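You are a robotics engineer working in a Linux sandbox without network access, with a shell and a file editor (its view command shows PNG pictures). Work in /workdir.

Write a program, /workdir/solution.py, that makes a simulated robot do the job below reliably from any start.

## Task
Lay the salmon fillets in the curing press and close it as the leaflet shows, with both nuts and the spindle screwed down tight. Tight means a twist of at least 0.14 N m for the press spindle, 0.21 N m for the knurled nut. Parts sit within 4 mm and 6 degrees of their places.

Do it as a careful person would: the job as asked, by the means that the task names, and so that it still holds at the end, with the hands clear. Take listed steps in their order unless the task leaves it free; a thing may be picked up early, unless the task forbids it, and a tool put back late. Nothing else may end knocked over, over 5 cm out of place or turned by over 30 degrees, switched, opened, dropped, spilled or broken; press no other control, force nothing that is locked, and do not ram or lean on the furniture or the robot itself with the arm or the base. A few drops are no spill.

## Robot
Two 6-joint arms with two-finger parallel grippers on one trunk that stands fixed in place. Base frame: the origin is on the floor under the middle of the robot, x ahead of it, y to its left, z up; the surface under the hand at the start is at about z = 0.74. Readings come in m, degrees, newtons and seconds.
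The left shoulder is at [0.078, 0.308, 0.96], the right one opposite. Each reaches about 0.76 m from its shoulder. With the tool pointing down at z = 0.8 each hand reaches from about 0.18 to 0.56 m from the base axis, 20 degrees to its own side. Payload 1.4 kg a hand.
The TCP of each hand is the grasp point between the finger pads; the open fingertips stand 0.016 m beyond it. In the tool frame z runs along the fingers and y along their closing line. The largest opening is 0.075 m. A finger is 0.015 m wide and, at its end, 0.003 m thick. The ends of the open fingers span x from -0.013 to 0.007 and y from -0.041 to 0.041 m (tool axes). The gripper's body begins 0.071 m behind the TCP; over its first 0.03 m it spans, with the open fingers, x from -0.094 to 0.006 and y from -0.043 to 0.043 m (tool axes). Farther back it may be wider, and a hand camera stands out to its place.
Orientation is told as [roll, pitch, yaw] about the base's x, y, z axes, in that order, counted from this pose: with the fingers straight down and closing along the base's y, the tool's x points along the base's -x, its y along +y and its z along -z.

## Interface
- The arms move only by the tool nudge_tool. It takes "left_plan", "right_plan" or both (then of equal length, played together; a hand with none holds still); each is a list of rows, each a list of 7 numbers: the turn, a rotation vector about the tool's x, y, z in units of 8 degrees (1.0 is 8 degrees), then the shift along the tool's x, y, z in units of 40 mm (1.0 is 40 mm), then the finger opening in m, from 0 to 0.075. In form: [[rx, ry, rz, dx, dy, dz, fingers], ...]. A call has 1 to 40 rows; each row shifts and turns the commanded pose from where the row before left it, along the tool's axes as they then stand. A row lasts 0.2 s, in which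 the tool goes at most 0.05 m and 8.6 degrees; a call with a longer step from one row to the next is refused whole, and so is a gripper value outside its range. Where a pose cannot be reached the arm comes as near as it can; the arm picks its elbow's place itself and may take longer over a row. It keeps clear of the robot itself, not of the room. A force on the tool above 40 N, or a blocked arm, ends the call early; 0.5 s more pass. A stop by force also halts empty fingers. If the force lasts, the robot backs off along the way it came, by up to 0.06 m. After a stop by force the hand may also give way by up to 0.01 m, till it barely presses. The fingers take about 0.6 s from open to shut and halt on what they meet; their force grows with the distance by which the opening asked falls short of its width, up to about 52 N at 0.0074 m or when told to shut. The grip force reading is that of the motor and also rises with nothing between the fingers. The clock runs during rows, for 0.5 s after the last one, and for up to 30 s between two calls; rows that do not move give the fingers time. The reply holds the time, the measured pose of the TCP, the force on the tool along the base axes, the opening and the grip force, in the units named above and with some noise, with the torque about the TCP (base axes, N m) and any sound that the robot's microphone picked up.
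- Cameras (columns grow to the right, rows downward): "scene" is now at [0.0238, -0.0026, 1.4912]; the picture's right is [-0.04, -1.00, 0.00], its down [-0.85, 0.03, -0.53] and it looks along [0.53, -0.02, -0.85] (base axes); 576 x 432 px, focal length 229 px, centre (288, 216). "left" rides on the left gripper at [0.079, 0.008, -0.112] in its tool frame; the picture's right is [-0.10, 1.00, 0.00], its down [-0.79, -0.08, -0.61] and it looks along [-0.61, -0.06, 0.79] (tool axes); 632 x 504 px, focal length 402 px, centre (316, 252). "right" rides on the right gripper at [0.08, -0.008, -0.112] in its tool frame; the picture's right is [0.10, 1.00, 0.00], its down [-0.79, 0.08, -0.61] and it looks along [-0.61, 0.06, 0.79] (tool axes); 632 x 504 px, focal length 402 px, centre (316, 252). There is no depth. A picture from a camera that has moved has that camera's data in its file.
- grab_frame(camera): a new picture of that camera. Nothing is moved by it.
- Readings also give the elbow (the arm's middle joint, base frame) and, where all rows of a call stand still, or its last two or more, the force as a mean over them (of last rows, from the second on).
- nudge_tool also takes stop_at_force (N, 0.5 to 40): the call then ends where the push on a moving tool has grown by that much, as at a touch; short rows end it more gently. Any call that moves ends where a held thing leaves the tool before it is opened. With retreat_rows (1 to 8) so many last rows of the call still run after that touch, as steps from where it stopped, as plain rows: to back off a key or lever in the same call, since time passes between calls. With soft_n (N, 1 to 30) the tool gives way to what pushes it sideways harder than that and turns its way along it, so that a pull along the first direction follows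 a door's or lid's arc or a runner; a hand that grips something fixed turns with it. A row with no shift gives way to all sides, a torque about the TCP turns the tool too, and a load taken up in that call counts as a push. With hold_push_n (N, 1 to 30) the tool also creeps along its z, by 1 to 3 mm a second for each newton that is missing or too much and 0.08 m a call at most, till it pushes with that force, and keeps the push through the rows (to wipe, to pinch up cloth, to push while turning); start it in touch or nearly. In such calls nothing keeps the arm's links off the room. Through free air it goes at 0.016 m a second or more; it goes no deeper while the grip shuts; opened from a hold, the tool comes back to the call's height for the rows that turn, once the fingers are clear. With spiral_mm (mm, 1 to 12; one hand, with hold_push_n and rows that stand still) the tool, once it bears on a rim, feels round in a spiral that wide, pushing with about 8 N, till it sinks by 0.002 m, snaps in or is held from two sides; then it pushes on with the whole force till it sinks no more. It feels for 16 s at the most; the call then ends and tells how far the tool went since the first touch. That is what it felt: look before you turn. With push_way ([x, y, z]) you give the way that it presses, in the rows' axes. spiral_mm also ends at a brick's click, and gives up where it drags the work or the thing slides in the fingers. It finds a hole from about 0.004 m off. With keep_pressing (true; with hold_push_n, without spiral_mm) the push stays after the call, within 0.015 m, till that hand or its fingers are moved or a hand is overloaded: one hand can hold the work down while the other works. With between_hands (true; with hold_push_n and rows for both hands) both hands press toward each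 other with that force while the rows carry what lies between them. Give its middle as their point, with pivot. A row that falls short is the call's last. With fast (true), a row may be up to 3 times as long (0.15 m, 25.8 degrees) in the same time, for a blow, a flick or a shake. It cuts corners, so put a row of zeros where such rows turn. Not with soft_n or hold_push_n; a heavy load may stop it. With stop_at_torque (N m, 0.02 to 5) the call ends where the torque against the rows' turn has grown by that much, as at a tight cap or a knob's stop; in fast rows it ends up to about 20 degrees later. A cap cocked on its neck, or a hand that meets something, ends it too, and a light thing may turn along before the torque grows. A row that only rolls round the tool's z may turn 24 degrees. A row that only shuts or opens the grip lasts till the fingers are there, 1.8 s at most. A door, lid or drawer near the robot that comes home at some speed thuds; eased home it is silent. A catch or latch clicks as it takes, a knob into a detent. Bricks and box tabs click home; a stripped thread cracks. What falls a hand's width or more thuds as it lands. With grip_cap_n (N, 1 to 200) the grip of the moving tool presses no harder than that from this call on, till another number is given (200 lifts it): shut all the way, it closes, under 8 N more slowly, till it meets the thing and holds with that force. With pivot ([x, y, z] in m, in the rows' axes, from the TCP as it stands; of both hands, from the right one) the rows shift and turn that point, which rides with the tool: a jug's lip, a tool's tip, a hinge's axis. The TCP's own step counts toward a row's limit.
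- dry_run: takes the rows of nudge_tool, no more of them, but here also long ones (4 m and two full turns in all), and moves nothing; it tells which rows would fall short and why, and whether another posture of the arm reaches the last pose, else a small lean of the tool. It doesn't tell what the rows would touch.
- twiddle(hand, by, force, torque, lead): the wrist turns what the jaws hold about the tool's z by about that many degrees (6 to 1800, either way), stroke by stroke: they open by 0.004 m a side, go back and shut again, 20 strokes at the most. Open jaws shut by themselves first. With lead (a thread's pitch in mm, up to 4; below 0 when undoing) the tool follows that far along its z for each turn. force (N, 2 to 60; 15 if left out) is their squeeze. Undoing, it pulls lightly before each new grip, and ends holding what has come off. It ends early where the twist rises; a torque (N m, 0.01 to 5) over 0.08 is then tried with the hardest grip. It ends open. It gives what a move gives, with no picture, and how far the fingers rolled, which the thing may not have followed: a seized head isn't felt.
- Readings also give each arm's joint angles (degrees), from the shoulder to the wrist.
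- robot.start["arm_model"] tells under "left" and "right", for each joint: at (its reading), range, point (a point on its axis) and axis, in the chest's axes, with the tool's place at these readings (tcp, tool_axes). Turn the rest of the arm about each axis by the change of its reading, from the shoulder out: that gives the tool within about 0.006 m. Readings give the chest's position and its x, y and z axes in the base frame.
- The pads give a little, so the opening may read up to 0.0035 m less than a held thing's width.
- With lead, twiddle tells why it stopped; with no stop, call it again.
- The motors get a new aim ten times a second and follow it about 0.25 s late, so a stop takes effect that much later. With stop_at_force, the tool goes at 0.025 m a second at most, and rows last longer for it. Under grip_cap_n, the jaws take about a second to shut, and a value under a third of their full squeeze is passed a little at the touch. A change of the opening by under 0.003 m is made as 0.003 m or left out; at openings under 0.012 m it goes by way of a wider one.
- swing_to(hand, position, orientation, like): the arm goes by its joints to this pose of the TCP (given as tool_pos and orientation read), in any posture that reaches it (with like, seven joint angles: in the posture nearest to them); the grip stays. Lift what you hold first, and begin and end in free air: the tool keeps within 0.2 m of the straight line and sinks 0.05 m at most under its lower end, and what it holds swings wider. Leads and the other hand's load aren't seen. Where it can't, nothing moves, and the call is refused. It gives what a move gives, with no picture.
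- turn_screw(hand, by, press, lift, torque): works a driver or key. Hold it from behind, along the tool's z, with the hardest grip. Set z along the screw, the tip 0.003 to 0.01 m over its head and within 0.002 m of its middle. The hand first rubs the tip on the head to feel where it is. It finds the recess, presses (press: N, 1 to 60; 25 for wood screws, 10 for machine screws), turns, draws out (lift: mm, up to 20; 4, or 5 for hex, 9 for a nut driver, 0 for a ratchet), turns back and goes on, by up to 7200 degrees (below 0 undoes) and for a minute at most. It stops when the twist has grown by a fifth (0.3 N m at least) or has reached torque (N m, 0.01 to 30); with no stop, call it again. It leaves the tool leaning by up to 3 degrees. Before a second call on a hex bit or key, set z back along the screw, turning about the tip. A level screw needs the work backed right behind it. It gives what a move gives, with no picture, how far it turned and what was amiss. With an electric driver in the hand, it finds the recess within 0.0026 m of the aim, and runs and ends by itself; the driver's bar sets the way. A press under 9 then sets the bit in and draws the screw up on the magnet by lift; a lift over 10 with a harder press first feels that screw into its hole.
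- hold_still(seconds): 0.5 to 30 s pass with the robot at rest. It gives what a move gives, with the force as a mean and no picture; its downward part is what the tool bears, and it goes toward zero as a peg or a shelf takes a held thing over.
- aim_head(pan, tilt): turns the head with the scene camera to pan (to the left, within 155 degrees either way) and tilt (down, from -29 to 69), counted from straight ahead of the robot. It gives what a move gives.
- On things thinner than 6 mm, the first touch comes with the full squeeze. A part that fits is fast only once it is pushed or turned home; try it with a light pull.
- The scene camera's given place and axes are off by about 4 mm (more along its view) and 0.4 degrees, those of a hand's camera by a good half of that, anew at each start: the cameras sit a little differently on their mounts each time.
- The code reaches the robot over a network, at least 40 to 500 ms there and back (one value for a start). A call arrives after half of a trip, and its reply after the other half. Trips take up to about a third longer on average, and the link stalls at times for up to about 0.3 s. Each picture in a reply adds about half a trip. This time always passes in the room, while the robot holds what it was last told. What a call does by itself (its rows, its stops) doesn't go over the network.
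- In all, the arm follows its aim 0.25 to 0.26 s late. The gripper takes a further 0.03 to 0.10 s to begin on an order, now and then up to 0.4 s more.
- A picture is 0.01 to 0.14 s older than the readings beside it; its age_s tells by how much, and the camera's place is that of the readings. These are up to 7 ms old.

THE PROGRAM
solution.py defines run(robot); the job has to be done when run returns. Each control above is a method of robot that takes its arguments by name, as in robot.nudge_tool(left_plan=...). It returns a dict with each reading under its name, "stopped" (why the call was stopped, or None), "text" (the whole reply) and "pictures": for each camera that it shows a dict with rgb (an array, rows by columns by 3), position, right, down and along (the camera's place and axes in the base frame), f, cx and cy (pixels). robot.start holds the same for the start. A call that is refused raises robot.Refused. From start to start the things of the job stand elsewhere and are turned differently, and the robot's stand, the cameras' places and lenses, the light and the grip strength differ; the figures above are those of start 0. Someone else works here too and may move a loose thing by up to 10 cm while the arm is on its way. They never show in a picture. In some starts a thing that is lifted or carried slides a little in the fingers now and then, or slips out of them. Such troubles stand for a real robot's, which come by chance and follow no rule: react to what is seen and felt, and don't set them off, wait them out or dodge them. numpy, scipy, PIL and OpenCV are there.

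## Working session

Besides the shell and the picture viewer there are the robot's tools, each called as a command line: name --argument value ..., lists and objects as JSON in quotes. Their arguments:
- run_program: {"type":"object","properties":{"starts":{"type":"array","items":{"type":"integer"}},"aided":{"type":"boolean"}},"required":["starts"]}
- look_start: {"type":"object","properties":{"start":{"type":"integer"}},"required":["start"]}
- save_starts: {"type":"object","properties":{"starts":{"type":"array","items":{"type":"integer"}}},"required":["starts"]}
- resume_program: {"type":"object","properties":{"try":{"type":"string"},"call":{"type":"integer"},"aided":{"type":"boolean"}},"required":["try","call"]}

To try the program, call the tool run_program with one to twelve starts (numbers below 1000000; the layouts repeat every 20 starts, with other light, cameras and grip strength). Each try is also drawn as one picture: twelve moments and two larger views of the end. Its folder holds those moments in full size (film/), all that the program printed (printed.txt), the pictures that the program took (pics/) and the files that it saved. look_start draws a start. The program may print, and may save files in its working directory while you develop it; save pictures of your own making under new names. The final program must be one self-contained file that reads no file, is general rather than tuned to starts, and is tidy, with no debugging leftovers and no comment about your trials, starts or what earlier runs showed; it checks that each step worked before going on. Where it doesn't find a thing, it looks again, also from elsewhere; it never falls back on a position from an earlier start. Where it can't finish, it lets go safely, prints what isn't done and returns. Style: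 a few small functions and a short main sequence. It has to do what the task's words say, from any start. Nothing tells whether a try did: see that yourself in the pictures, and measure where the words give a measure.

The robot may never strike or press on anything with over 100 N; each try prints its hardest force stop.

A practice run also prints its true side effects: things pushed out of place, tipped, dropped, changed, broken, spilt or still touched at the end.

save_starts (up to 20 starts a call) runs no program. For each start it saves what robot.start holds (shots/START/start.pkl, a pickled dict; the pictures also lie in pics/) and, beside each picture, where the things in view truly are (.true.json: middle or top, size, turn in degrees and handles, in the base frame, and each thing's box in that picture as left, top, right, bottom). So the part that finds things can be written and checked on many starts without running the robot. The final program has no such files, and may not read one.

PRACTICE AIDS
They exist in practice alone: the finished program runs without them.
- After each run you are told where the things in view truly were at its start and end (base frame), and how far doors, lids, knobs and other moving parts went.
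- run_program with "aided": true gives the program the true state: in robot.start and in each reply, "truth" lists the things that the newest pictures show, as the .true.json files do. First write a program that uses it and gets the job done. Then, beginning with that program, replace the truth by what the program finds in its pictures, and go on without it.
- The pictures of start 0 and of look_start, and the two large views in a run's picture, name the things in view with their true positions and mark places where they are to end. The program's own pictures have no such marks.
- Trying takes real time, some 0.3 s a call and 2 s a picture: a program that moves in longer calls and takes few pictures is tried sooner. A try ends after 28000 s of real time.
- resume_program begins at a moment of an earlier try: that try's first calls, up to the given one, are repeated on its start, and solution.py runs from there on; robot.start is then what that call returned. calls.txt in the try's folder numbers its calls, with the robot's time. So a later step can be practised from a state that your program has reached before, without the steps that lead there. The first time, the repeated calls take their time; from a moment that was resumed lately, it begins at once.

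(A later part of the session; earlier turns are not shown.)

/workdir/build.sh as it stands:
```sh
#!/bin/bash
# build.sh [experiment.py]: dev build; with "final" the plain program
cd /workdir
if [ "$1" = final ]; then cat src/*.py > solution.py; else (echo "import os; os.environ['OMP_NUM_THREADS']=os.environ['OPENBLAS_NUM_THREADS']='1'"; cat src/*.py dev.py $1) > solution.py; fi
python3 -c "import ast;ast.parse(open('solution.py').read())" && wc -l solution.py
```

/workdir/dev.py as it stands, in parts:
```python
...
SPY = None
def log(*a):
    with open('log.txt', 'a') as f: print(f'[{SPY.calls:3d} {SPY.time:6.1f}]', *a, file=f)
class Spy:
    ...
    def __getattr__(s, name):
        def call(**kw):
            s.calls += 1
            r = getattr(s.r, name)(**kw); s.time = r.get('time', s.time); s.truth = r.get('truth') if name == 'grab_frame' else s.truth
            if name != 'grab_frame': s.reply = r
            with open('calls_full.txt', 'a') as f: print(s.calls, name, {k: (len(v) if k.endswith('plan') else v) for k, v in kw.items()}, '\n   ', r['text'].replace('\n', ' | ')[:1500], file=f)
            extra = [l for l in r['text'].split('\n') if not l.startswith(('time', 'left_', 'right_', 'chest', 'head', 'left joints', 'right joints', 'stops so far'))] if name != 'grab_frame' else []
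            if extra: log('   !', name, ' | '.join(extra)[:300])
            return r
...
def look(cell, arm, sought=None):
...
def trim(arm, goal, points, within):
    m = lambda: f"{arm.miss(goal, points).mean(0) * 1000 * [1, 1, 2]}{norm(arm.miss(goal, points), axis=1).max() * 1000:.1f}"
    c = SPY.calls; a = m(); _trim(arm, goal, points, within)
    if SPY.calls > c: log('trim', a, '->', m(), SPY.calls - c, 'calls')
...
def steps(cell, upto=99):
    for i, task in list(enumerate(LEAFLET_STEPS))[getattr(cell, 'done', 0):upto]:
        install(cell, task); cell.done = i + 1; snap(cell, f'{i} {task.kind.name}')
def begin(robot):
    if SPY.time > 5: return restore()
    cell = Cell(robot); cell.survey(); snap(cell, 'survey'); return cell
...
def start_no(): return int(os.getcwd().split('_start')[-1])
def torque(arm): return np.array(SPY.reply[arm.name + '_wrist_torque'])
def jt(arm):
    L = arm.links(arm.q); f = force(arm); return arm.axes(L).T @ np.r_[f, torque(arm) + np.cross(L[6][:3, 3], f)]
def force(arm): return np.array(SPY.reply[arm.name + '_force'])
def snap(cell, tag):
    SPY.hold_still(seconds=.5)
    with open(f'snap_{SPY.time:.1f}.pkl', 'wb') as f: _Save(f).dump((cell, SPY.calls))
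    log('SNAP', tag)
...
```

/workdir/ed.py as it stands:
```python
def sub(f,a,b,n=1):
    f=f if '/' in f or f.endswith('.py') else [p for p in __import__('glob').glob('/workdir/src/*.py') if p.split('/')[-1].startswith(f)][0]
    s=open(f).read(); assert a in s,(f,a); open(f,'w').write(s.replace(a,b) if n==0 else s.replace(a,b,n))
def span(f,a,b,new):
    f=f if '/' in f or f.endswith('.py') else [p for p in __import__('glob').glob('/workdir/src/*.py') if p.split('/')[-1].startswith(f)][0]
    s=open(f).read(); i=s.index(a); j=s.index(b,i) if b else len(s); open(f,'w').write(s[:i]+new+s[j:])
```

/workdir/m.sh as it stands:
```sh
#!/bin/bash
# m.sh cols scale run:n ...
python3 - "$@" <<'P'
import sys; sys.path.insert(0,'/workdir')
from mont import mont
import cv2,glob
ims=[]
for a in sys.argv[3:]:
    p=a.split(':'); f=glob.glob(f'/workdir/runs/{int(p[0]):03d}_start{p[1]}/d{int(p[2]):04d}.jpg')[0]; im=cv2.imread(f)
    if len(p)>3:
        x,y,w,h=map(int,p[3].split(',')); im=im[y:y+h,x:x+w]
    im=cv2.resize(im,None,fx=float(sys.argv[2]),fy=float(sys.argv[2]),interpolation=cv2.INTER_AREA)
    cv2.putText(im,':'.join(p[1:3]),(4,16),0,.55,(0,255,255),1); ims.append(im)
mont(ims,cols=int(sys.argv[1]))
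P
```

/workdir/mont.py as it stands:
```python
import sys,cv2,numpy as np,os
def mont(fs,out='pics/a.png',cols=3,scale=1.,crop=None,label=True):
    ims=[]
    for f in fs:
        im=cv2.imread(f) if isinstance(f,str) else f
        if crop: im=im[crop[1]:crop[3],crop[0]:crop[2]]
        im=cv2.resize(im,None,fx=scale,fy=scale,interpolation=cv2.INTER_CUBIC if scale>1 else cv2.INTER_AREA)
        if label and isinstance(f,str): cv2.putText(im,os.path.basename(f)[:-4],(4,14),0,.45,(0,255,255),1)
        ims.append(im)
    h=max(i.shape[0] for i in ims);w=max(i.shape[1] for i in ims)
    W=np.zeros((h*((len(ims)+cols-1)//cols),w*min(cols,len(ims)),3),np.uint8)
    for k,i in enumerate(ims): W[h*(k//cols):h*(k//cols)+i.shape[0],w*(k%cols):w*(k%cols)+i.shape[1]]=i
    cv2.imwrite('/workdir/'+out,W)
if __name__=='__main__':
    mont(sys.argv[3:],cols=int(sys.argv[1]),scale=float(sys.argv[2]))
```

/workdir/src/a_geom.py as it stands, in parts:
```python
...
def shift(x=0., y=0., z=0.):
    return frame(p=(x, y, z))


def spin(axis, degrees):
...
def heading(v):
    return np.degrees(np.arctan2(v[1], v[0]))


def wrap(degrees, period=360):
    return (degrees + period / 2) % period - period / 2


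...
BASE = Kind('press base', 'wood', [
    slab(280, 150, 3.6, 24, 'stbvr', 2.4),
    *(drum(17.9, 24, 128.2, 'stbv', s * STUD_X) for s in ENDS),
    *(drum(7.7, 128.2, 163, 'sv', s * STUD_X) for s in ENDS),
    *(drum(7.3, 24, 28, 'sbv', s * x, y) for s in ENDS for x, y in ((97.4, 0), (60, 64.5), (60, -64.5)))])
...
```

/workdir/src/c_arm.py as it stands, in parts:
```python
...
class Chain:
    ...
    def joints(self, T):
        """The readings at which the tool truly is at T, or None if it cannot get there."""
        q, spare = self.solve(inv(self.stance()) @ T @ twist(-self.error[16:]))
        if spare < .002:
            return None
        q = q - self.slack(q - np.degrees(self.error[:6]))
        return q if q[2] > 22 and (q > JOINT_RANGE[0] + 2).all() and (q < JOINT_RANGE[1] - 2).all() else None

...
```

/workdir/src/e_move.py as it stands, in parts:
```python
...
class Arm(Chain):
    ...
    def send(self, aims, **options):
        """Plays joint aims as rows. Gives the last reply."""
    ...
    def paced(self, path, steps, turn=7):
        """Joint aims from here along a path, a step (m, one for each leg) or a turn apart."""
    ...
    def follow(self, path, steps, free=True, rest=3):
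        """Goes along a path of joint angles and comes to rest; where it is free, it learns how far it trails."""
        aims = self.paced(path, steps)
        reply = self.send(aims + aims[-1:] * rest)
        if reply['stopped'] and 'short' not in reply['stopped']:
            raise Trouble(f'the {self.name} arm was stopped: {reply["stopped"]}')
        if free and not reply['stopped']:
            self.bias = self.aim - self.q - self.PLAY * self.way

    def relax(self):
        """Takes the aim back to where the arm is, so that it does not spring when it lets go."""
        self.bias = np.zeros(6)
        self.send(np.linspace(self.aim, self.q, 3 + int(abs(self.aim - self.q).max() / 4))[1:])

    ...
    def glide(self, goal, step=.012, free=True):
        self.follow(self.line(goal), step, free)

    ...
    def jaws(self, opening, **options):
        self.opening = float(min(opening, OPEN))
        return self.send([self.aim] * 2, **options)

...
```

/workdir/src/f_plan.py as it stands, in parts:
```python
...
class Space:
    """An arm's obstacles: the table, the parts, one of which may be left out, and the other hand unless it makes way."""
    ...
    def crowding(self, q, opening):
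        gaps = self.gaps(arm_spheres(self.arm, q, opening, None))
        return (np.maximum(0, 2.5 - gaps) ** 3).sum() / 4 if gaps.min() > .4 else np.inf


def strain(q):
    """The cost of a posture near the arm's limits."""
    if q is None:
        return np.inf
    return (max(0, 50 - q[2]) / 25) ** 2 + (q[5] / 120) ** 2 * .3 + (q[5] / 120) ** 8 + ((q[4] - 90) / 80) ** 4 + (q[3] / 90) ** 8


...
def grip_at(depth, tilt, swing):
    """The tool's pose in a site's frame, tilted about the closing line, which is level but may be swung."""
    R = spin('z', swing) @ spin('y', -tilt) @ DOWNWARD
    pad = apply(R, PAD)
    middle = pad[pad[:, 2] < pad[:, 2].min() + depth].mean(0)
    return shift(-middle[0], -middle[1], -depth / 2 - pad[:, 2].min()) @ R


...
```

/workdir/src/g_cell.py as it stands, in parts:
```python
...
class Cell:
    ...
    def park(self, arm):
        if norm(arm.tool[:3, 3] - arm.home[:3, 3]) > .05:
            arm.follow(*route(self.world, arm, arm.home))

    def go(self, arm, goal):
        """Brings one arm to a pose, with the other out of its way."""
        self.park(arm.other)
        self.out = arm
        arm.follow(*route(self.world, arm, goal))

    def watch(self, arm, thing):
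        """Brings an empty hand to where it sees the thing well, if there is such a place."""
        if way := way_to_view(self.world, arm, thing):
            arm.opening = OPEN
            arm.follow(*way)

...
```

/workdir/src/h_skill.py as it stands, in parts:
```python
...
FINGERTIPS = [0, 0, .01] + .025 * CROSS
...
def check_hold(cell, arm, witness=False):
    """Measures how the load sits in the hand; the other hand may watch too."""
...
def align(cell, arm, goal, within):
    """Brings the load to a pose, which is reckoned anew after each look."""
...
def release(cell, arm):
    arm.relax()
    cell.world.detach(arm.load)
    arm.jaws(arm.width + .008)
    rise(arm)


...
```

View /workdir/pics/a.png

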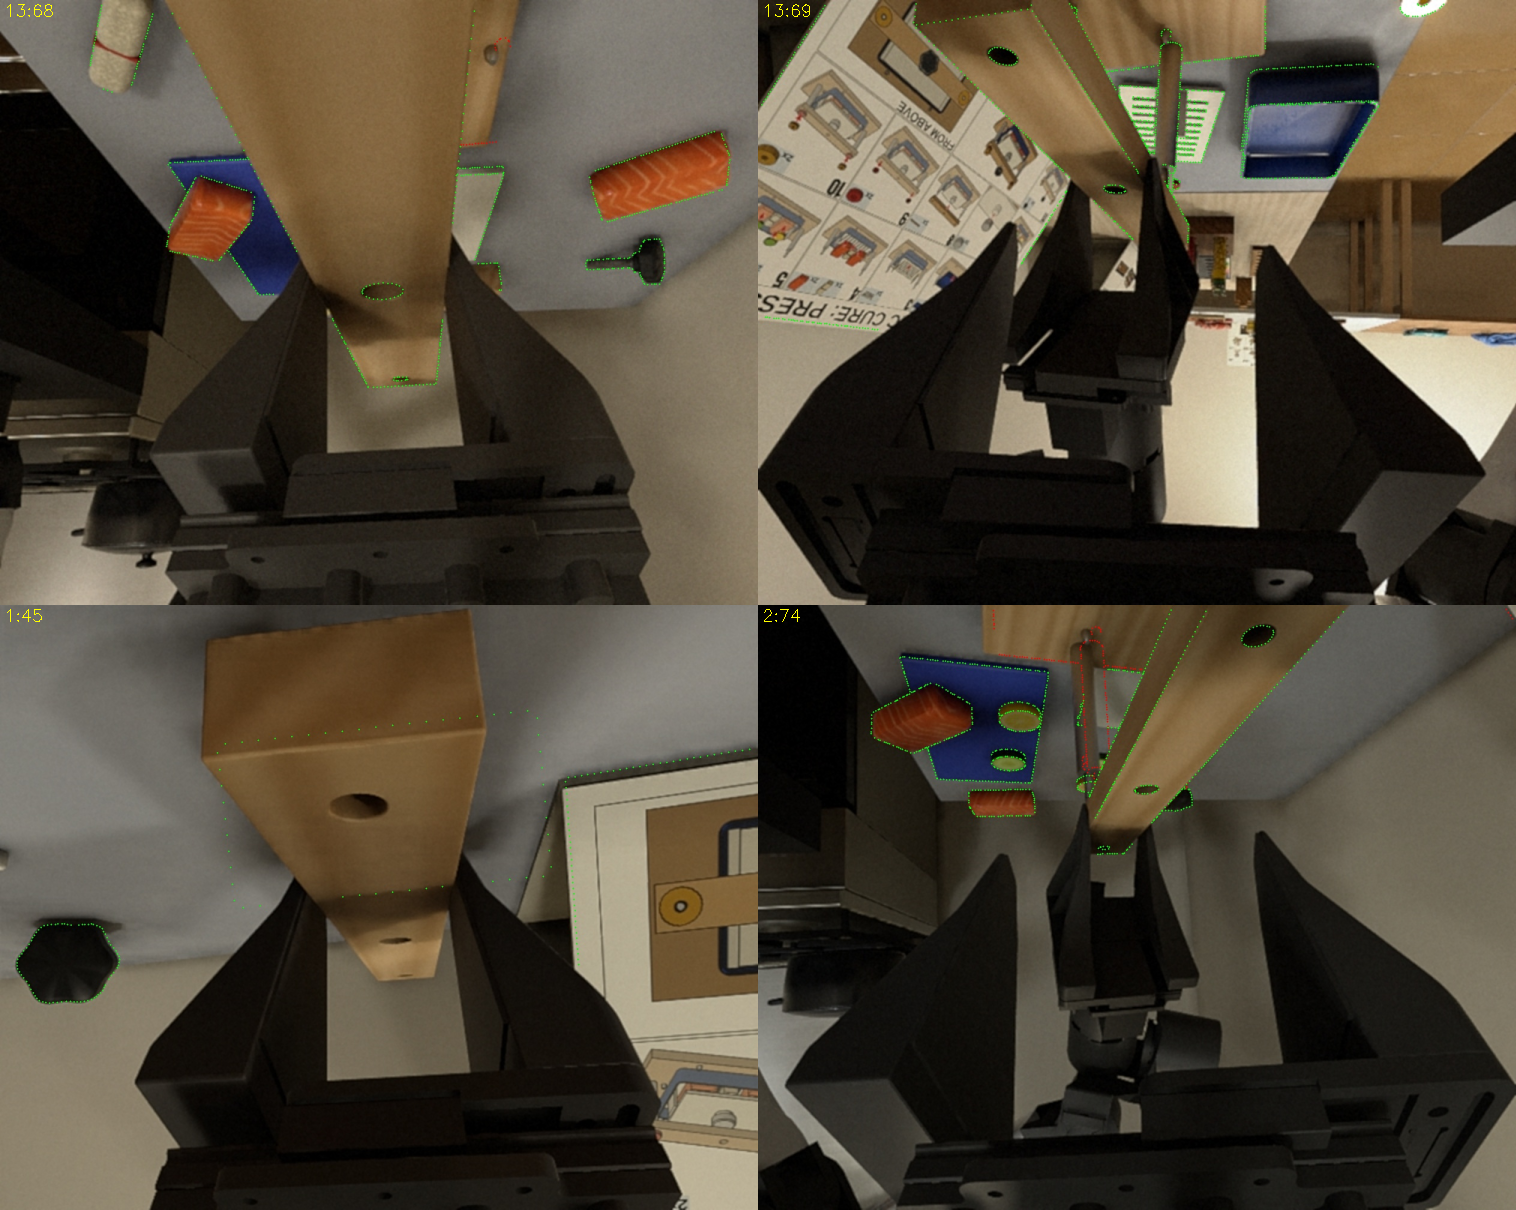

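```bash
cd /workdir && for s in 0 9; do echo == $s; grep -E "TAKE|PRINT|SEATED|SPOT|PULL|!|NO VIEW" runs/019_start$s/log.txt | cut -c1-170 | head -42; done; echo == 5;  grep -v "^  " runs/019_start5/log.txt | tail -42 | cut -c1-190
```

```text
== 0
[ 35   79.3] TAKE dish [411.5 313.8 739.3] left cost 0.3 tilt -0 skew 0 swing 0 open 24 at [ 0.  57.8 24. ]
[ 37   83.1] PRINT curing dish: the curing dish is not where it was
[ 41   96.0] TAKE dish [386.1 363.6 739.7] left cost 0.2 tilt -0 skew 0 swing 0 open 24 at [ -0.  -57.8  24. ]
[ 71  154.8] SEATED dish [0.4 1.  0.4] turn -0.6 lean 0.2
[ 74  162.3] TAKE rack [552.5 309.  740.3] left cost 2.1 tilt 30 skew 0 swing 0 open 54 at [84.2  0.  45. ]
[106  224.7] SEATED rack [0.7 0.6 0.1] turn -0.1 lean 0.3
[109  231.2] TAKE sachet [370.1  23.8 740.4] right cost 2.0 tilt 20 skew 0 swing 0 open 35 at [-12.    0.    9.5]
[136  290.9] NOT SEATED sachet [-1.5  0.1  4.5] turn 0.1 lean 0.9
[136  290.9] TAKE sachet [487.4  52.8 780.8] right cost 0.8 tilt 20 skew 0 swing 0 open 44 at [-12.    0.    9.5]
[161  335.1] PRINT juniper sachet: the juniper sachet has moved
[163  342.2] NOT SEATED sachet [ 5.2 21.  -0.8] turn 0.2 lean 4.3
[163  342.2] TAKE sachet [480.3  33.  775.5] right cost 3.5 tilt 10 skew 0 swing 0 open 29 at [-12.    0.    9.5]
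[177  368.6] PRINT juniper sachet: the juniper sachet is not in the hand as it should be
[181  383.5] NOT SEATED sachet [-15.   -5.   -3.5] turn -2.4 lean 5.3
[181  383.5] PULL sachet [501.3  58.3 772.8] left catch [527.5  38.  806.3] q [ 36.1  42.  110.7 -29.3 116.1  19.6] legs [-70.1  38.5] 0s
[198  423.1] NOT SEATED sachet [  1.7 -34.8  -1. ] turn -7.3 lean 0.1
[198  423.1] TAKE sachet [485.3  88.4 775.2] left cost 0.3 tilt 10 skew 0 swing 0 open 44 at [0.  0.  9.5]
[223  468.0] SEATED sachet [-1.4  0.5 -0.4] turn -0.3 lean 0.7
[227  480.5] TAKE fillet [ 421.9 -142.8  747.9] left cost 2.6 tilt 45 skew 0 swing 0 open 70 at [ 0.  0. 16.]
[258  544.0] SEATED fillet [-0.8 -1.4 -0.2] turn 1.0 lean 0.5
[262  555.6] TAKE fillet [ 430.9 -272.2  748.2] right cost 0.9 tilt -0 skew 0 swing 0 open 70 at [ 0.  0. 14.]
[270  569.1] SPOT [355.7  52.4 740. ] -91
[278  589.8] TAKE fillet [357.2  52.1 737.5] right cost 1.2 tilt -0 skew 0 swing 0 open 70 at [ 0.  0. 16.]
[286  603.5] SPOT [355.7  52.4 740. ] -91
[294  618.1] TAKE fillet [356.4  54.5 737.6] right cost 1.4 tilt -0 skew 0 swing 0 open 70 at [ 0.  0. 16.]
[303  633.8] SPOT [355.7  52.4 740. ] -90
[311  648.1] TAKE fillet [356.3  53.  736.9] right cost 1.5 tilt -0 skew 0 swing 0 open 70 at [ 0.  0. 18.]
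[319  661.9] SPOT [355.7  52.4 740. ] -91
[327  676.1] TAKE fillet [356.3  55.  737.1] right cost 1.4 tilt -0 skew 0 swing 0 open 70 at [ 0.  0. 16.]
[337  693.6] SPOT [355.7  52.4 740. ] -91
[345  708.3] TAKE fillet [355.7  54.7 736.9] right cost 1.5 tilt -0 skew 0 swing 0 open 70 at [ 0.  0. 16.]
[353  722.1] SPOT [355.7  52.4 740. ] -90
[361  736.2] TAKE fillet [356.3  53.4 736.9] right cost 1.4 tilt -0 skew 0 swing 0 open 70 at [ 0.  0. 16.]
[372  754.6] SPOT [355.7  52.4 740. ] -90
[380  768.7] TAKE fillet [355.9  54.4 737. ] right cost 1.5 tilt 10 skew 0 swing 0 open 70 at [ 0.  0. 16.]
[388  782.2] SPOT [355.7  52.4 740. ] -90
[396  795.7] TAKE fillet [356.4  54.9 737. ] right cost 1.4 tilt -0 skew 0 swing 0 open 70 at [ 0.  0. 16.]
[404  809.4] SPOT [355.7  52.4 740. ] -91
[412  823.4] TAKE fillet [355.9  53.9 737.2] left cost 1.5 tilt -0 skew 0 swing 0 open 61 at [ 0.  0. 16.]
[420  843.4] SPOT [440. 300. 740.] 0
== 9
[ 35   80.5] TAKE dish [363.5 334.6 739.7] left cost 0.2 tilt -0 skew 0 swing 0 open 24 at [ -0.  -57.8  24. ]
[ 64  138.7] SEATED dish [-1.6 -0.5  0. ] turn 0.1 lean 0.5
[ 67  145.8] TAKE rack [506.8 325.6 740.1] left cost 1.8 tilt 30 skew 0 swing 0 open 54 at [84.2  0.  45. ]
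[ 99  209.7] SEATED rack [ 1.2 -0.1  0.4] turn 0.3 lean 0.3
[102  216.0] TAKE sachet [319.3   6.2 740. ] right cost 2.6 tilt 20 skew 0 swing 0 open 35 at [-12.    0.    9.5]
[132  277.0] SEATED sachet [-2.2 -1.4  2. ] turn 0.9 lean 1.0
[135  285.7] TAKE fillet [ 389.2 -195.6  748.2] right cost 6.4 tilt 45 skew 0 swing 0 open 70 at [-8.  0. 18.]
[174  358.1] NOT SEATED fillet [-3.4 -3.5 -0.6] turn 0.9 lean 0.2
[174  358.1] TAKE fillet [462.9 103.1 775.6] left cost 14.1 tilt 50 skew 0 swing 0 open 55 at [-16.   0.  18.]
[210  428.0] NOT SEATED fillet [-1.4 -4.1 -0.9] turn 1.3 lean 1.2
[210  428.0] TAKE fillet [460.2 103.4 775.3] right cost 7.5 tilt 45 skew 0 swing 0 open 55 at [-8.  0. 18.]
[221  454.7] SPOT [330.   21.7 740. ] 90
[229  473.3] TAKE fillet [331.2  23.1 739.5] right cost 1.1 tilt -0 skew 0 swing 0 open 70 at [ 0.  0. 16.]
[237  488.6] SPOT [330.   21.7 740. ] 91
[245  503.2] TAKE fillet [334.2  28.4 738.3] left cost 3.3 tilt 38 skew 0 swing 0 open 61 at [ 0.  0. 18.]
[274  565.9] NOT SEATED fillet [-2.9 -0.6  0.1] turn -1.3 lean 0.6
[274  565.9] TAKE fillet [461.4  99.7 776.3] right cost 5.4 tilt 50 skew 0 swing 0 open 55 at [ 8. -0. 16.]
[302  623.4] SEATED fillet [-0.4 -1.5  0.6] turn 1.3 lean 0.8
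[305  632.9] TAKE fillet [ 340.8 -414.   745.3] right cost 1.1 tilt -0 skew 0 swing 0 open 70 at [ 0.  0. 16.]
[313  646.2] SPOT [330.   21.7 740. ] 89
[321  666.1] TAKE fillet [329.8  22.5 738.1] right cost 1.2 tilt -0 skew 0 swing 0 open 70 at [ 0.  0. 16.]
[329  680.6] SPOT [330.   21.7 740. ] 89
[337  695.3] TAKE fillet [334.2  29.9 738.3] right cost 1.3 tilt -0 skew 0 swing 0 open 61 at [ 0.  0. 16.]
[346  711.5] SPOT [330.   21.7 740. ] 90
[354  727.5] TAKE fillet [333.5  25.9 739.2] left cost 1.2 tilt -0 skew 0 swing 0 open 70 at [ 0.  0. 16.]
[364  753.2] SPOT [440. 300. 740.] -178
[372  772.8] TAKE fillet [441.3 299.2 738.8] left cost 1.1 tilt -0 skew 0 swing 0 open 70 at [ 0.  0. 16.]
[380  786.0] SPOT [440. 300. 740.] 179
[388  799.7] TAKE fillet [438.3 300.6 738.3] left cost 1.3 tilt -0 skew 0 swing 0 open 70 at [ 0.  0. 16.]
[396  813.0] SPOT [440. 300. 740.] 179
[404  826.6] TAKE fillet [443.5 300.7 738. ] left cost 1.3 tilt -0 skew 0 swing 0 open 70 at [ 0.  0. 16.]
[413  841.7] SPOT [440. 300. 740.] -179
[421  855.3] TAKE fillet [444.6 300.4 738. ] left cost 1.3 tilt -0 skew 0 swing 0 open 70 at [ 0.  0. 16.]
[429  868.4] SPOT [440. 300. 740.] -179
[437  882.2] TAKE fillet [442.7 300.9 737.9] left cost 1.2 tilt -0 skew 0 swing 0 open 70 at [ 0.  0. 16.]
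[446  897.5] SPOT [440. 300. 740.] 179
[454  910.9] TAKE fillet [441.1 302.  737.9] left cost 1.3 tilt -0 skew 0 swing 0 open 70 at [ 0.  0. 16.]
[462  924.1] SPOT [440. 300. 740.] -179
== 5
[163  340.4] look r 0.3s w54.9 fillet 0.96 err[ 4. -2. -1.] tilt 1/0 | low: base0.4 cap0.2 beam0.1
[165  343.3] look r 0.2s w54.9 fillet 0.98 err[ 5. -2. -1.] tilt 1/0 | low:
[172  355.1] trim [ 1.3 -2.5 -3.1]3.5 -> [-1.5 -0.3 -1.2]2.2 7 calls
[175  358.7] look r 0.3s w46.0 fillet 0.85 err[ 8. -3. -1.] tilt 2/1 inhand [16.4 -0.5 29. ] | low: base0.3 sachet0.5 beam0.1
[177  361.6] look r 0.4s w46.0 fillet 0.75 err[ 8. -1. -1.] tilt 4/3 inhand [14.5 -0.4 30.1] | low: sachet0.1
[177  361.6] view l fillet dist 0.30 az 128 el 22 1s
[178  366.9]    ! nudge_tool left hand out of reach, approached as far as the arm can: row 17 (row 17: the arm would meet the other arm; short by 0.014 m and 4.0 degrees)
[179  366.9] look r 0.2s w46.0 fillet 0.79 err[ 9. -0. -1.] tilt 4/3 inhand [14.  -0.2 30.5] | low: sachet0.2
[180  366.9] look l 0.4s w75.0 fillet 0.89 err[ 1. -0. -1.] tilt 4/3 inhand [19.4  0.3 23.1] | low:
[181  369.5] trim [ 6.7 -4.3 -4.6]9.6 -> [-0.8  0.7  0.9]2.8 1 calls
[182  369.5] look r 0.4s w46.0 fillet 0.73 err[ 4. -3. -1.] tilt 4/3 inhand [19.4 -0.4 23.1] | low: rack0.5 base0.5 sachet0.5
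[183  369.5] look l 0.3s w75.0 fillet 0.79 err[ 3. -2. -1.] tilt 4/3 inhand [20.2  0.1 22.6] | low:
[184  371.6]    ! nudge_tool right hand out of reach, approached as far as the arm can: row 2 (row 2: the arm would meet the other arm; short by 0.005 m and 2.0 degrees)
[185  371.6] look r 0.3s w46.0 fillet 0.85 err[ 0.  0. -1.] tilt 3/1 inhand [20.2  0.2 22.3] | low: sachet0.5
[186  371.6] look l 0.3s w75.0 fillet 0.83 err[ 1. -0. -1.] tilt 2/1 inhand [19.5  0.1 22.3] | low:
[187  373.5]    ! nudge_tool right hand out of reach, approached as far as the arm can: row 2 (row 2: the arm would meet the other arm; short by 0.004 m and 2.0 degrees)
[189  376.2]    ! nudge_tool right hand out of reach, approached as far as the arm can: row 2 (row 2: the arm would meet the other arm; short by 0.006 m and 1.0 degrees)
[191  379.6] trim [ 1.9  0.2 -3.9]3.5 -> [-0.3 -0.3 -0.5]0.9 5 calls
[192  379.6] look r 0.2s w46.0 fillet 0.85 err[ 1.  0. -0.] tilt 1/1 inhand [19.4  0.2 22.3] | low:
[193  379.6] look l 0.3s w75.0 fillet 0.60 err[ 1.  0. -0.] tilt 1/1 inhand [19.3  0.1 22.3] | low:
[194  381.2]    ! nudge_tool right hand out of reach, approached as far as the arm can: row 1 (row 1: the arm would meet the other arm; short by 0.005 m and 0.0 degrees)
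[198  390.2] view r fillet dist 0.24 az -167 el 32 2s
[200  394.2] look r 0.2s w75.0 fillet 0.72 err[ 0. -2. 13.] tilt 9/0 | low: base0.3
[200  394.2] PRINT salmon fillet: the salmon fillet has moved
[200  394.2] view r fillet dist 0.24 az -97 el 23 2s
[202  401.4] look r 0.6s w75.0 fillet 1.00 err[-3. 34. -6.] tilt 18/0 | low: beam0.5
[202  401.4] PRINT salmon fillet: the salmon fillet has moved
[202  401.4] view r fillet dist 0.24 az -131 el 37 2s
[204  407.1] look r 1.0s w75.0 fillet 1.00 err[10. -0. -1.] tilt 6/0 | low: base0.2 sachet0.4
[204  407.1] PRINT salmon fillet: the salmon fillet has moved
[204  407.1] view r fillet dist 0.24 az -140 el 40 2s
[206  412.9] look r 0.3s w75.0 fillet 0.80 err[ 8.  1. -1.] tilt 6/0 | low:
[206  412.9] NOT SEATED fillet [-4.  -4.  -1.1] turn 9.3 lean 5.7
[206  412.9] TAKE fillet [486.7 167.3 775.2] left cost 7.0 tilt 38 skew 0 swing 0 open 55 at [-8.  0. 18.]
[207  415.9]    ! nudge_tool right hand out of reach, approached as far as the arm can: row 7 (row 7: the arm can't take that pose from this posture; short by 0.01 m and 1.0 degrees)
[207  415.9] PRINT salmon fillet: the left arm has no clear way
[208  420.2]    ! nudge_tool stopped in row 16 (right hand): the force on the tool passed its limit at 60 N (the readings are from after the stop); the commanded pose is now the measured one
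[208  420.2] PRINT salmon fillet: the right arm was stopped: stopped in row 16 (right hand): the force on the tool passed its limit at 60 N (the readings are from after the stop); the comman
[209  420.2] Traceback (most recent call last):
Refused: row 1 steps farther than a row can; nothing moved

[209  420.2] END cpu 64
```

```bash
cd /workdir && python3 - <<'E'
from ed import *
sub('e_',"self.bias = self.aim - self.q - self.PLAY * self.way","self.bias = np.clip(self.aim - self.q - self.PLAY * self.way, -2.5, 2.5)")
sub('dev.py',"""            with open('calls_full.txt', 'a')""","""            for x in r.get('truth') or []:
                if x['name'] == 'press base':
                    now = (*x['centre'], x['yaw'])
                    if s.__dict__.get('was', now) != now: log('   BASE MOVED', name, now)
                    s.was = now
            with open('calls_full.txt', 'a')""")
E
cat > x7.py <<'E'
def tru(name, p):
    T = [x for x in SPY.reply.get('truth') or [] if x['name'] == name]
    if not T: return ''
    x = min(T, key=lambda x: norm(np.array(x['centre']) - p)); return f"TRUE {x['centre']} yaw {x['yaw']} tilt {x['tilt']}"
def state(cell, arm, axis, tag):
    T = inv(axis) @ arm.tool; f = force(arm); m = torque(arm) + np.cross(arm.tool[:3, 3] - axis[:3, 3], f)
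    log(tag, 'tcp', T[:3, 3] * 1000, 'az', round(heading(T[:3, 1])), 'F', f, f'Mz {m[2]:.2f}', 'jt', (jt(arm) * 100).round(0), 'dev', arm.aim - arm.q, f'w{arm.width * 1000:.1f}', tru('knurled nut', axis[:3, 3]))
def sweep(space, axis, tool, opening):
    """longest run of azimuths"""
    A = np.arange(-360, 360, 10); c = {}
    for a in range(0, 360, 10):
        q = space.arm.joints(axis @ spin('z', a) @ tool)
        c[a] = strain(q) < 2 and space.arm.joints(shift(.005, 0, .01) @ axis @ spin('z', a) @ tool) is not None and space.crowding(q, opening) < 5
    runs = [list(g) for k, g in itertools.groupby(A, lambda a: c[a % 360]) if k]
    return runs
def turn(arm, axis, tool, a, b, **options):
    path = [arm.joints(axis @ spin('z', t) @ tool) for t in np.linspace(a, b, 2 + int(abs(b - a) / 5))]
    aims = arm.paced([q for q in path if q is not None], .02)
    return arm.send(aims + aims[-1:] * 2, **options)
def put(cell, arm, support, seat, entry):
    thing = arm.load
    def goal(z): return shift(z=z) @ support.pose @ seat @ inv(thing.place)
    cell.go(arm, goal(entry + .015))
    check_hold(cell, arm)
    cell.watch(arm.other, thing)
    align(cell, arm, lambda: goal(entry + .015), .004)
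    arm.glide(goal(entry + .004))
    align(cell, arm, lambda: goal(entry + .004), .001)
    snap(cell, f'above {thing.kind.name}')
    axis = support.pose @ seat; tool = inv(thing.place)
    state(cell, arm, axis, 'before')
    arm.glide(goal(entry - .005), .003, free=False)
    check_hold(cell, arm, True)
    state(cell, arm, axis, 'down'); log('nut off', (inv(axis) @ thing.pose)[:3, 3] * 1000)
    space = Space(cell.world, arm, thing)
    runs = [r for r in sweep(space, shift(z=entry) @ axis, tool, .04) if r[0] <= 10 and r[-1] >= -10]
    if not runs: log('no run'); raise SystemError
    lo, hi = runs[0][0], runs[0][-1]; log('run', lo, hi)
    ax = shift(z=entry - .005) @ axis
    turn(arm, ax, tool, 0, hi); state(cell, arm, axis, 'back'); cell.look(arm.other)
    marks = np.linspace(hi, lo, 4)
    for a, b in zip(marks, marks[1:]):
        turn(arm, ax, tool, a, b, stop_at_torque=.3); state(cell, arm, axis, 'fwd')
    check_hold(cell, arm, True); log('nut off', (inv(axis) @ thing.pose)[:3, 3] * 1000)
    arm.glide(shift(z=.008) @ arm.tool, .004, free=False); state(cell, arm, axis, 'pull')
    check_hold(cell, arm, True); z = (inv(axis) @ thing.pose)[2, 3]; log('nut off', (inv(axis) @ thing.pose)[:3, 3] * 1000)
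    if z > entry + .002: raise SystemError
    release(cell, arm); cell.park(arm.other)
    best = (0,)
    for tilt in (0, 10, 20, 30, 40, 50, 60):
        tl = shift(z=.011) @ grip_at(.01, tilt, 0); r = max(sweep(space, shift(z=z) @ axis, tl, .044), key=len, default=[]); log('tilt', tilt, r[:1], r[-1:])
        if len(r) > best[0]: best = len(r), tl, r
    _, tool, r = best; lo, hi = r[0], r[-1]; arm.opening = .044
    cell.go(arm, shift(z=z + .025) @ axis @ spin('z', hi) @ tool)
    snap(cell, 'strokes')
    for k in range(16):
        cell.look(arm); axis = support.pose @ seat; off = (inv(axis) @ thing.pose)[:3, 3]; log('nut off', off * 1000)
        ax = shift(z=off[2]) @ axis
        if k == 0: arm.glide(ax @ spin('z', hi) @ tool)
        arm.trim(ax @ spin('z', hi) @ tool, FINGERTIPS, .002)
        arm.jaws(0, grip_cap_n=20); state(cell, arm, axis, 'shut')
        reply = turn(arm, ax, tool, hi, lo, stop_at_torque=.3); state(cell, arm, axis, f'stroke {k}')
        now = lo if not reply['stopped'] else hi + wrap(heading((inv(ax) @ arm.tool)[:3, 1]) - heading((spin('z', hi) @ tool)[:3, 1]) + 150) - 150
        arm.relax(); arm.jaws(.044)
        turn(arm, ax, tool, now, hi)
def experiment(robot):
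    cell = begin(robot)
    cell.done = 14 + (start_no() % 2)
    steps(cell, cell.done + 1)
E
./build.sh x7.py
```

```text
1700 solution.py
```

run_program --starts '[0,5,12]' --aided true

```text
start 0: the program ran to its end; ended at 120 s after 61 calls; force stops 0; side effects: cure nut1 is still touched; picture: runs/020_start0/film.png
truly, at the start (base frame, m): press base middle [0.483, 0.052, 0.822], turned -92.0 degrees; curing dish middle [0.41, 0.313, 0.758], turned -88.0 degrees; drain rack middle [0.551, 0.307, 0.769], turned -94.0 degrees; salmon fillet middle [0.419, -0.144, 0.761], turned -96.0 degrees; lemon slice middle [0.6, -0.437, 0.745], turned -83.0 degrees; cucumber slice middle [0.79, -0.255, 0.745], turned 90.0 degrees; salmon fillet middle [0.426, -0.273, 0.761], turned -150.0 degrees; lemon slice middle [0.347, -0.438, 0.745], turned 117.0 degrees; cucumber slice middle [0.475, -0.418, 0.745], turned 26.0 degrees; juniper sachet middle [0.367, 0.023, 0.749], turned -174.0 degrees; press plate middle [0.589, -0.182, 0.753], turned -172.0 degrees; press beam middle [0.637, 0.065, 0.75], turned -92.0 degrees; collar middle [0.554, 0.467, 0.744], turned 6.0 degrees; collar middle [0.649, 0.298, 0.744], turned -110.0 degrees; press spindle middle [0.728, -0.151, 0.756], turned -171.0 degrees; knurled nut middle [0.362, 0.144, 0.748], turned 136.0 degrees
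truly, at the end (base frame, m): press base middle [0.476, 0.047, 0.822], turned -86.0 degrees; curing dish middle [0.41, 0.313, 0.758], turned -88.0 degrees; drain rack middle [0.551, 0.307, 0.769], turned -94.0 degrees; salmon fillet middle [0.419, -0.144, 0.761], turned -96.0 degrees; lemon slice middle [0.6, -0.437, 0.745], turned -83.0 degrees; cucumber slice middle [0.79, -0.255, 0.745], turned 90.0 degrees; salmon fillet middle [0.426, -0.273, 0.761], turned -150.0 degrees; cucumber slice middle [0.475, -0.418, 0.745], turned 26.0 degrees; juniper sachet middle [0.367, 0.023, 0.749], turned -174.0 degrees; press plate middle [0.589, -0.182, 0.753], turned -172.0 degrees; thrust cap middle [0.546, -0.3, 0.748], turned -104.0 degrees; press beam middle [0.637, 0.065, 0.75], turned -92.0 degrees; collar middle [0.554, 0.467, 0.744], turned 6.0 degrees; collar middle [0.649, 0.298, 0.744], turned -110.0 degrees; press spindle middle [0.728, -0.151, 0.756], turned -171.0 degrees; knurled nut middle [0.362, 0.144, 0.748], turned 136.0 degrees
ion.py", line 1510, in install
    raise Trouble(f'the {task.kind.name} is not in its place')
<run_path>.Trouble: the knurled nut is not in its place

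start 5: the program ran to its end; ended at 125 s after 63 calls; force stops 0; side effects: cure nut0 is still touched; picture: runs/020_start5/film.png
truly, at the start (base frame, m): press base middle [0.48, 0.121, 0.822], turned -89.0 degrees; curing dish middle [0.366, 0.416, 0.758], turned 85.0 degrees; drain rack middle [0.51, 0.381, 0.769], turned -88.0 degrees; salmon fillet middle [0.372, -0.082, 0.761], turned -94.0 degrees; lemon slice middle [0.302, -0.228, 0.752], turned 150.0 degrees; cucumber slice middle [0.709, -0.24, 0.745], turned -141.0 degrees; salmon fillet middle [0.37, -0.157, 0.761], turned -88.0 degrees; lemon slice middle [0.461, -0.385, 0.745], turned -139.0 degrees; cucumber slice middle [0.436, -0.294, 0.751], turned -88.0 degrees; juniper sachet middle [0.325, 0.1, 0.749], turned -3.0 degrees; press plate middle [0.536, -0.199, 0.753], turned 2.0 degrees; thrust cap middle [0.709, -0.062, 0.748], turned -105.0 degrees; press beam middle [0.611, 0.111, 0.75], turned -90.0 degrees; collar middle [0.601, 0.476, 0.744], turned -92.0 degrees; press spindle middle [0.592, -0.377, 0.756], turned -31.0 degrees; knurled nut middle [0.33, 0.026, 0.748], turned 139.0 degrees
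truly, at the end (base frame, m): press base middle [0.462, 0.135, 0.822], turned -69.0 degrees; curing dish middle [0.366, 0.416, 0.758], turned 85.0 degrees; drain rack middle [0.51, 0.381, 0.769], turned -88.0 degrees; salmon fillet middle [0.372, -0.082, 0.761], turned -94.0 degrees; lemon slice middle [0.302, -0.228, 0.752], turned 150.0 degrees; salmon fillet middle [0.37, -0.157, 0.761], turned -88.0 degrees; juniper sachet middle [0.325, 0.1, 0.749], turned -3.0 degrees; press plate middle [0.536, -0.199, 0.753], turned 2.0 degrees; thrust cap middle [0.709, -0.062, 0.748], turned -105.0 degrees; press beam middle [0.611, 0.111, 0.75], turned -90.0 degrees; collar middle [0.601, 0.476, 0.744], turned -92.0 degrees; collar middle [0.604, 0.305, 0.744], turned -107.0 degrees; knurled nut middle [0.412, 0.249, 0.916], turned -176.0 degrees; knurled nut middle [0.587, -0.087, 0.748], turned -83.0 degrees; leaflet middle [0.746, 0.363, 0.873], turned -89.0 degrees; fish board middle [0.37, -0.177, 0.744], turned -91.0 degrees
^
Refused: row 1 steps farther than a row can; nothing moved

start 12: the program ran to its end; ended at 119 s after 66 calls; force stops 0; side effects: none; picture: runs/020_start12/film.png
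truly, at the start (base frame, m): press base middle [0.529, 0.063, 0.822], turned -91.0 degrees; curing dish middle [0.418, 0.323, 0.758], turned -101.0 degrees; drain rack middle [0.578, 0.36, 0.769], turned -90.0 degrees; salmon fillet middle [0.345, -0.155, 0.76], turned 11.0 degrees; lemon slice middle [0.463, -0.188, 0.753], turned 168.0 degrees; cucumber slice middle [0.77, -0.151, 0.745], turned 20.0 degrees; salmon fillet middle [0.401, -0.268, 0.761], turned 77.0 degrees; lemon slice middle [0.397, -0.384, 0.753], turned -47.0 degrees; cucumber slice middle [0.719, -0.228, 0.745], turned 108.0 degrees; juniper sachet middle [0.351, 0.039, 0.749], turned -1.0 degrees; press plate middle [0.561, -0.198, 0.753], turned -92.0 degrees; thrust cap middle [0.547, -0.321, 0.748], turned -64.0 degrees; press beam middle [0.657, 0.032, 0.75], turned -89.0 degrees; collar middle [0.635, 0.238, 0.744], turned -106.0 degrees; collar middle [0.664, 0.327, 0.744], turned -87.0 degrees; press spindle middle [0.543, -0.418, 0.756], turned 36.0 degrees
truly, at the end (base frame, m): press base middle [0.521, 0.059, 0.822], turned -87.0 degrees; curing dish middle [0.418, 0.323, 0.758], turned -101.0 degrees; drain rack middle [0.578, 0.36, 0.769], turned -90.0 degrees; salmon fillet middle [0.345, -0.155, 0.76], turned 11.0 degrees; lemon slice middle [0.463, -0.188, 0.753], turned 168.0 degrees; cucumber slice middle [0.77, -0.151, 0.745], turned 20.0 degrees; salmon fillet middle [0.401, -0.268, 0.761], turned 77.0 degrees; lemon slice middle [0.397, -0.384, 0.753], turned -47.0 degrees; cucumber slice middle [0.719, -0.228, 0.745], turned 108.0 degrees; juniper sachet middle [0.351, 0.039, 0.749], turned -1.0 degrees; press plate middle [0.561, -0.198, 0.753], turned -92.0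 degrees; thrust cap middle [0.547, -0.321, 0.748], turned -64.0 degrees; press beam middle [0.657, 0.032, 0.75], turned -89.0 degrees; collar middle [0.635, 0.238, 0.744], turned -106.0 degrees; press spindle middle [0.543, -0.418, 0.756], turned 36.0 degrees; knurled nut middle [0.415, 0.052, 0.748], turned -81.0 degrees
ion.py", line 1510, in install
    raise Trouble(f'the {task.kind.name} is not in its place')
<run_path>.Trouble: the knurled nut is not in its place
```

```bash
cd /workdir; for s in 0 5 12; do echo == $s; sed -n '12,200p' runs/020_start$s/log.txt | grep -v "^  " | uniq | cut -c1-260 | head -26; done
```

```text
== 0
[ 32   70.0] view r nut dist 0.22 az -166 el 66 2s
[ 34   75.2] look r 0.2s w75.0 nut 0.98  | low:
[ 34   75.2] TAKE nut [355. -60. 740.] right cost 0.8 tilt 20 skew 0 swing 0 open 43 at [ 0.  0. 10.]
[ 36   78.2] look r 0.3s w43.0 nut 1.00  | low:
[ 38   81.3] look r 0.2s w43.0 nut 0.97  | low:
[ 39   83.4] trim [-1.5 -0.8 -0.6]1.7 -> [ 0.1 -0.7 -0.2]0.8 1 calls
[ 42   86.7] look r 0.4s w28.1 nut 0.97  inhand [ 3.5  0.2 21.2] | low:
[ 44   90.8] look r 0.3s w28.1 nut 1.00  inhand [ 3.5  0.1 21.4] | low:
[ 44   90.8] view l nut dist 0.28 az 128 el 31 1s
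[ 46   97.0] look r 0.2s w28.1 nut 1.00  inhand [ 3.5  0.1 21.4] | low:
[ 47   97.0] look l 0.2s w75.0 nut 1.00  inhand [ 3.9  0.  20.9] | low:
[ 49   99.7] look r 0.2s w28.1 nut 0.92  inhand [ 3.9  0.  20.9] | low:
[ 50   99.7] look l 0.2s w75.0 nut 0.92  inhand [ 4.   0.  20.8] | low:
[ 51  101.8] SNAP above knurled nut
[ 51  101.8] before tcp [-3.  -0.8 31.4] az 120 F [5.6 3.5 0.6] Mz -0.09 jt [   3.  -40. -171. -154.    3.    9.] dev [ 0.  -0.6  0.4 -0.7 -0.5 -0.4] w28.1 
[ 53  103.8] look r 0.4s w27.0 nut 0.96  inhand [ 3.7  0.  20.6] | low: base0.3 collar0.3 collar0.2
[ 54  103.8] look l 0.2s w75.0 nut 0.95  inhand [ 3.5  0.  20.9] | low:
[ 54  103.8] down tcp [-2.9 -3.4 25.8] az 120 F [ 1.6  0.8 10. ] Mz -0.05 jt [ -10. -462. -344.  -90.    1.    6.] dev [ 0.   0.4  0.2 -0.9 -0.5 -0.2] w27.0 
[ 54  103.8] nut off [ 0.5 -1.4  5. ]
[ 54  103.8] run -80 80
[ 55  109.2]    BASE MOVED nudge_tool (0.476, 0.048, 0.822, -86.0)
[ 55  109.2]    ! nudge_tool stopped in row 15 (right hand): the held thing left the tool; the commanded pose is now the measured one
[ 55  109.2] back tcp [ 2.  14.  29.7] az -159 F [-1.7  0.1 -0.1] Mz 0.01 jt [ 45.   4.  28.  30. -17.   6.] dev [0. 0. 0. 0. 0. 0.] w0.0 
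[ 56  109.2] look l 0.2s w75.0 nut 0.38  inhand [ 3.6  0.  20.8] | low: nut0.4
[ 57  112.8] fwd tcp [ 6.4 13.1 28.1] az 148 F [7.9 8.1 2.5] Mz 0.07 jt [ 157. -152. -337. -268.  -67.  -12.] dev [-0.2 -0.3  0.2  3.2  3.1  0.3] w0.0 
[ 58  115.9]    BASE MOVED nudge_tool (0.476, 0.047, 0.822, -86.0)
== 5
[ 32   68.4] view r nut dist 0.22 az -130 el 66 2s
[ 34   73.9] look r 0.3s w75.0 nut 1.00  | low:
[ 34   73.9] PRINT knurled nut: the knurled nut has moved
[ 34   73.9] view r nut dist 0.22 az -133 el 66 2s
[ 36   78.2] look r 0.1s w75.0 nut 0.98  | low:
[ 36   78.2] TAKE nut [375.7  37.9 740.1] left cost 0.6 tilt 10 skew 0 swing 0 open 43 at [ 0.  0. 10.]
[ 39   88.8] look l 0.2s w42.9 nut 0.97  | low:
[ 41   91.4] look l 0.2s w42.9 nut 0.98  | low:
[ 42   93.3] trim [-0.6  1.5  0.1]1.6 -> [0.5 0.7 0.3]0.9 1 calls
[ 45   96.6] look l 0.3s w27.0 nut 0.96  inhand [ 0.6 -0.  19.4] | low:
[ 47  100.5] look l 0.2s w27.0 nut 0.99  inhand [ 0.7  0.  19.2] | low:
[ 47  100.5] view r nut dist 0.22 az -93 el 12 1s
[ 49  108.1] look l 0.2s w27.0 nut 0.99  inhand [ 0.8  0.  19.1] | low:
[ 50  108.1] look r 0.2s w75.0 nut 0.97  inhand [ 0.7  0.  19.2] | low:
[ 52  110.6] look l 0.2s w27.0 nut 0.99  inhand [ 0.8  0.  19.2] | low:
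[ 53  110.6] look r 0.2s w75.0 nut 0.96  inhand [ 0.6  0.  19.4] | low:
[ 56  116.1] trim [-1.  -0.2  0.7]1.2 -> [-0.4  0.5  0.1]0.7 3 calls
[ 57  117.3] SNAP above knurled nut
[ 57  117.3] before tcp [-2.5  0.1 30. ] az 76 F [ 4.7 -1.  -0.3] Mz -0.00 jt [  13.    1. -108. -112.   -4.    2.] dev [ 0.  -0.3  0.  -0.3 -0.5  0.2] w27.0 
[ 58  119.3]    BASE MOVED nudge_tool (0.478, 0.122, 0.822, -89.0)
[ 59  119.3] look l 0.2s w27.0 nut 0.99  inhand [ 0.4  0.  19.2] | low:
[ 60  119.3] look r 0.2s w75.0 nut 0.93  inhand [ 0.3  0.  19.3] | low:
[ 60  119.3] down tcp [-3.9  1.6 24.9] az 76 F [4.4 0.  9.5] Mz -0.00 jt [ -26. -386. -340.  -95.   15.   -2.] dev [ 0.   0.4  0.2 -1.  -0.5  0.5] w27.0 
[ 60  119.3] nut off [-0.8  0.9  5.8]
[ 60  119.3] run -120 110
[ 61  124.5]    BASE MOVED nudge_tool (0.462, 0.135, 0.822, -69.0)
== 12
[ 32   67.0] view r nut dist 0.22 az -142 el 66 2s
[ 34   72.1] look r 0.2s w75.0 nut 1.00  | low:
[ 34   72.1] TAKE nut [388.2 -46.7 740.3] right cost 1.0 tilt 30 skew 0 swing -0 open 43 at [ 0.  0. 10.]
[ 36   75.2] look r 0.2s w42.9 nut 0.98  | low:
[ 38   78.0] look r 0.2s w42.9 nut 1.00  | low:
[ 41   81.4] look r 0.3s w27.4 nut 0.93  inhand [ 6.7 -0.1 20.5] | low:
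[ 43   85.3] look r 0.2s w27.4 nut 0.93  inhand [ 6.7 -0.2 20.6] | low:
[ 43   85.3] view l nut dist 0.28 az 107 el 22 1s
[ 45   91.9] look r 0.2s w27.4 nut 0.94  inhand [ 6.7 -0.2 20.7] | low:
[ 46   91.9] look l 0.2s w75.0 nut 0.92  inhand [ 6.5 -0.1 21. ] | low:
[ 48   94.1] look r 0.3s w27.2 nut 0.92  inhand [ 6.5 -0.2 21. ] | low: base0.3 rack0.5
[ 49   94.1] look l 0.2s w75.0 nut 1.00  inhand [ 6.4 -0.2 21.2] | low:
[ 50   95.8] SNAP above knurled nut
[ 50   95.8] before tcp [-3.3 -3.4 32.7] az 135 F [6.4 3.1 0.8] Mz 0.00 jt [ -11.  -51. -181. -159.    7.   -3.] dev [-0.  -0.6  0.1 -0.6 -0.6 -0.5] w27.2 
[ 51   98.0]    BASE MOVED nudge_tool (0.528, 0.063, 0.822, -91.0)
[ 52   98.0] look r 0.2s w27.2 nut 0.93  inhand [ 6.5 -0.2 21. ] | low:
[ 53   98.0] look l 0.2s w75.0 nut 0.93  inhand [ 6.4 -0.2 21.1] | low:
[ 53   98.0] down tcp [-4.  -3.7 27.5] az 136 F [5.8 2.4 3.7] Mz -0.01 jt [ -30. -206. -271. -172.   15.   -7.] dev [-0.1 -0.2  0.2 -0.9 -0.6 -0. ] w27.2 
[ 53   98.0] nut off [-0.5 -0.2  6. ]
[ 53   98.0] run -50 50
[ 54  101.5]    BASE MOVED nudge_tool (0.524, 0.059, 0.822, -86.0)
[ 54  101.5] back tcp [ 4.8 -3.1 27.3] az -176 F [-3.2 -0.1 -0.6] Mz -0.32 jt [41. 45. 81. 77. -4. 40.] dev [ 0.1  0.4 -0.6  2.4 -0.6 -2. ] w27.0 
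[ 55  101.5] look l 0.2s w75.0 nut 0.82  inhand [ 6.5 -0.2 21. ] | low: base0.4
[ 56  104.7] fwd tcp [ 2.7 -1.8 28.2] az 152 F [6.5 1.8 2.9] Mz 0.06 jt [ -69. -169. -249. -173.   24.  -22.] dev [ 0.  -0.3  0.2  0.4  0.2  0.7] w27.0 
[ 57  107.8] fwd tcp [ 2.4 -1.4 27.2] az 118 F [-3.9 -2.8 -1.2] Mz 0.08 jt [-29. 111. 185. 151.  26. -30.] dev [ 0.1 -0.   0.1  1.8 -0.5  1.2] w27.0 
[ 58  110.6]    BASE MOVED nudge_tool (0.523, 0.059, 0.822, -86.0)
```

```bash
cd /workdir && for s in 12 5; do echo == $s; grep -v "^  " runs/020_start$s/log.txt | uniq | cut -c1-250 | tail -n +38 | head -16; done; ./m.sh 3 .8 20:12:53:380,200,600,500 20:12:55:380,200,600,500 20:5:60:380,200,600,500 20:12:60:380,200,600,500 20:0:54:380,200,600,500 20:0:56:380,200,600,500
```

```text
== 12
[ 58  110.6] fwd tcp [ 1.6 -1.4 27.4] az 85 F [-3.3 -4.9 -0.9] Mz 0.08 jt [-141.  111.  186.  176.   56.  -55.] dev [ 0.2  0.4 -0.6  2.  -0.9  1.6] w27.0 
[ 59  110.6] look r 0.2s w27.0 nut 0.76  inhand [ 7.9 -0.1 21.8] | low:
[ 60  110.6] look l 0.2s w75.0 nut 0.48  inhand [ 7.9 -0.1 21.8] | low: base0.4 nut0.5
[ 60  110.6] nut off [ 8.6 -1.   4.5]
[ 61  113.1]    BASE MOVED nudge_tool (0.521, 0.059, 0.823, -87.0)
[ 61  113.1] pull tcp [ 1.9 -2.3 30.9] az 85 F [ -8.   -6.  -11.2] Mz -0.02 jt [-87. 592. 532. 285.   7. -39.] dev [ 0.  -0.9  0.6 -0.6  0.6  0. ] w26.8 
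[ 62  113.1] look r 0.4s w26.8 nut 0.78  inhand [ 7.9 -0.  22.1] | low: block0.4 base0.4 cucumb0.5
[ 63  113.1] look l 0.3s w75.0 nut 0.64  inhand [ 7.9 -0.  22.2] | low:
[ 63  113.1] nut off [ 5.8 -2.7  7.6]
[ 64  114.9]    BASE MOVED nudge_tool (0.521, 0.059, 0.822, -87.0)
[ 66  118.9] PRINT knurled nut: the left arm has no clear way
[ 66  118.9] Traceback (most recent call last):
<run_path>.Trouble: the knurled nut is not in its place

[ 66  118.9] END cpu 18
== 5
[ 61  124.5] back tcp [-56.   23.5  26.7] az 170 F [-20.9   9.9   1.1] Mz -2.76 jt [   2. -225.  263.  258.   95. -289.] dev [  0.    0.3  -0.7 -10.7  -2.8  17.1] w30.0 
[ 62  124.5] look r 0.4s w75.0 nut 0.45  inhand [ 0.2  0.  19.3] | low: base0.3 nut0.5 collar0.1
[ 63  124.5] Traceback (most recent call last):
Refused: row 1 steps farther than a row can; nothing moved

[ 63  124.5] END cpu 19
```

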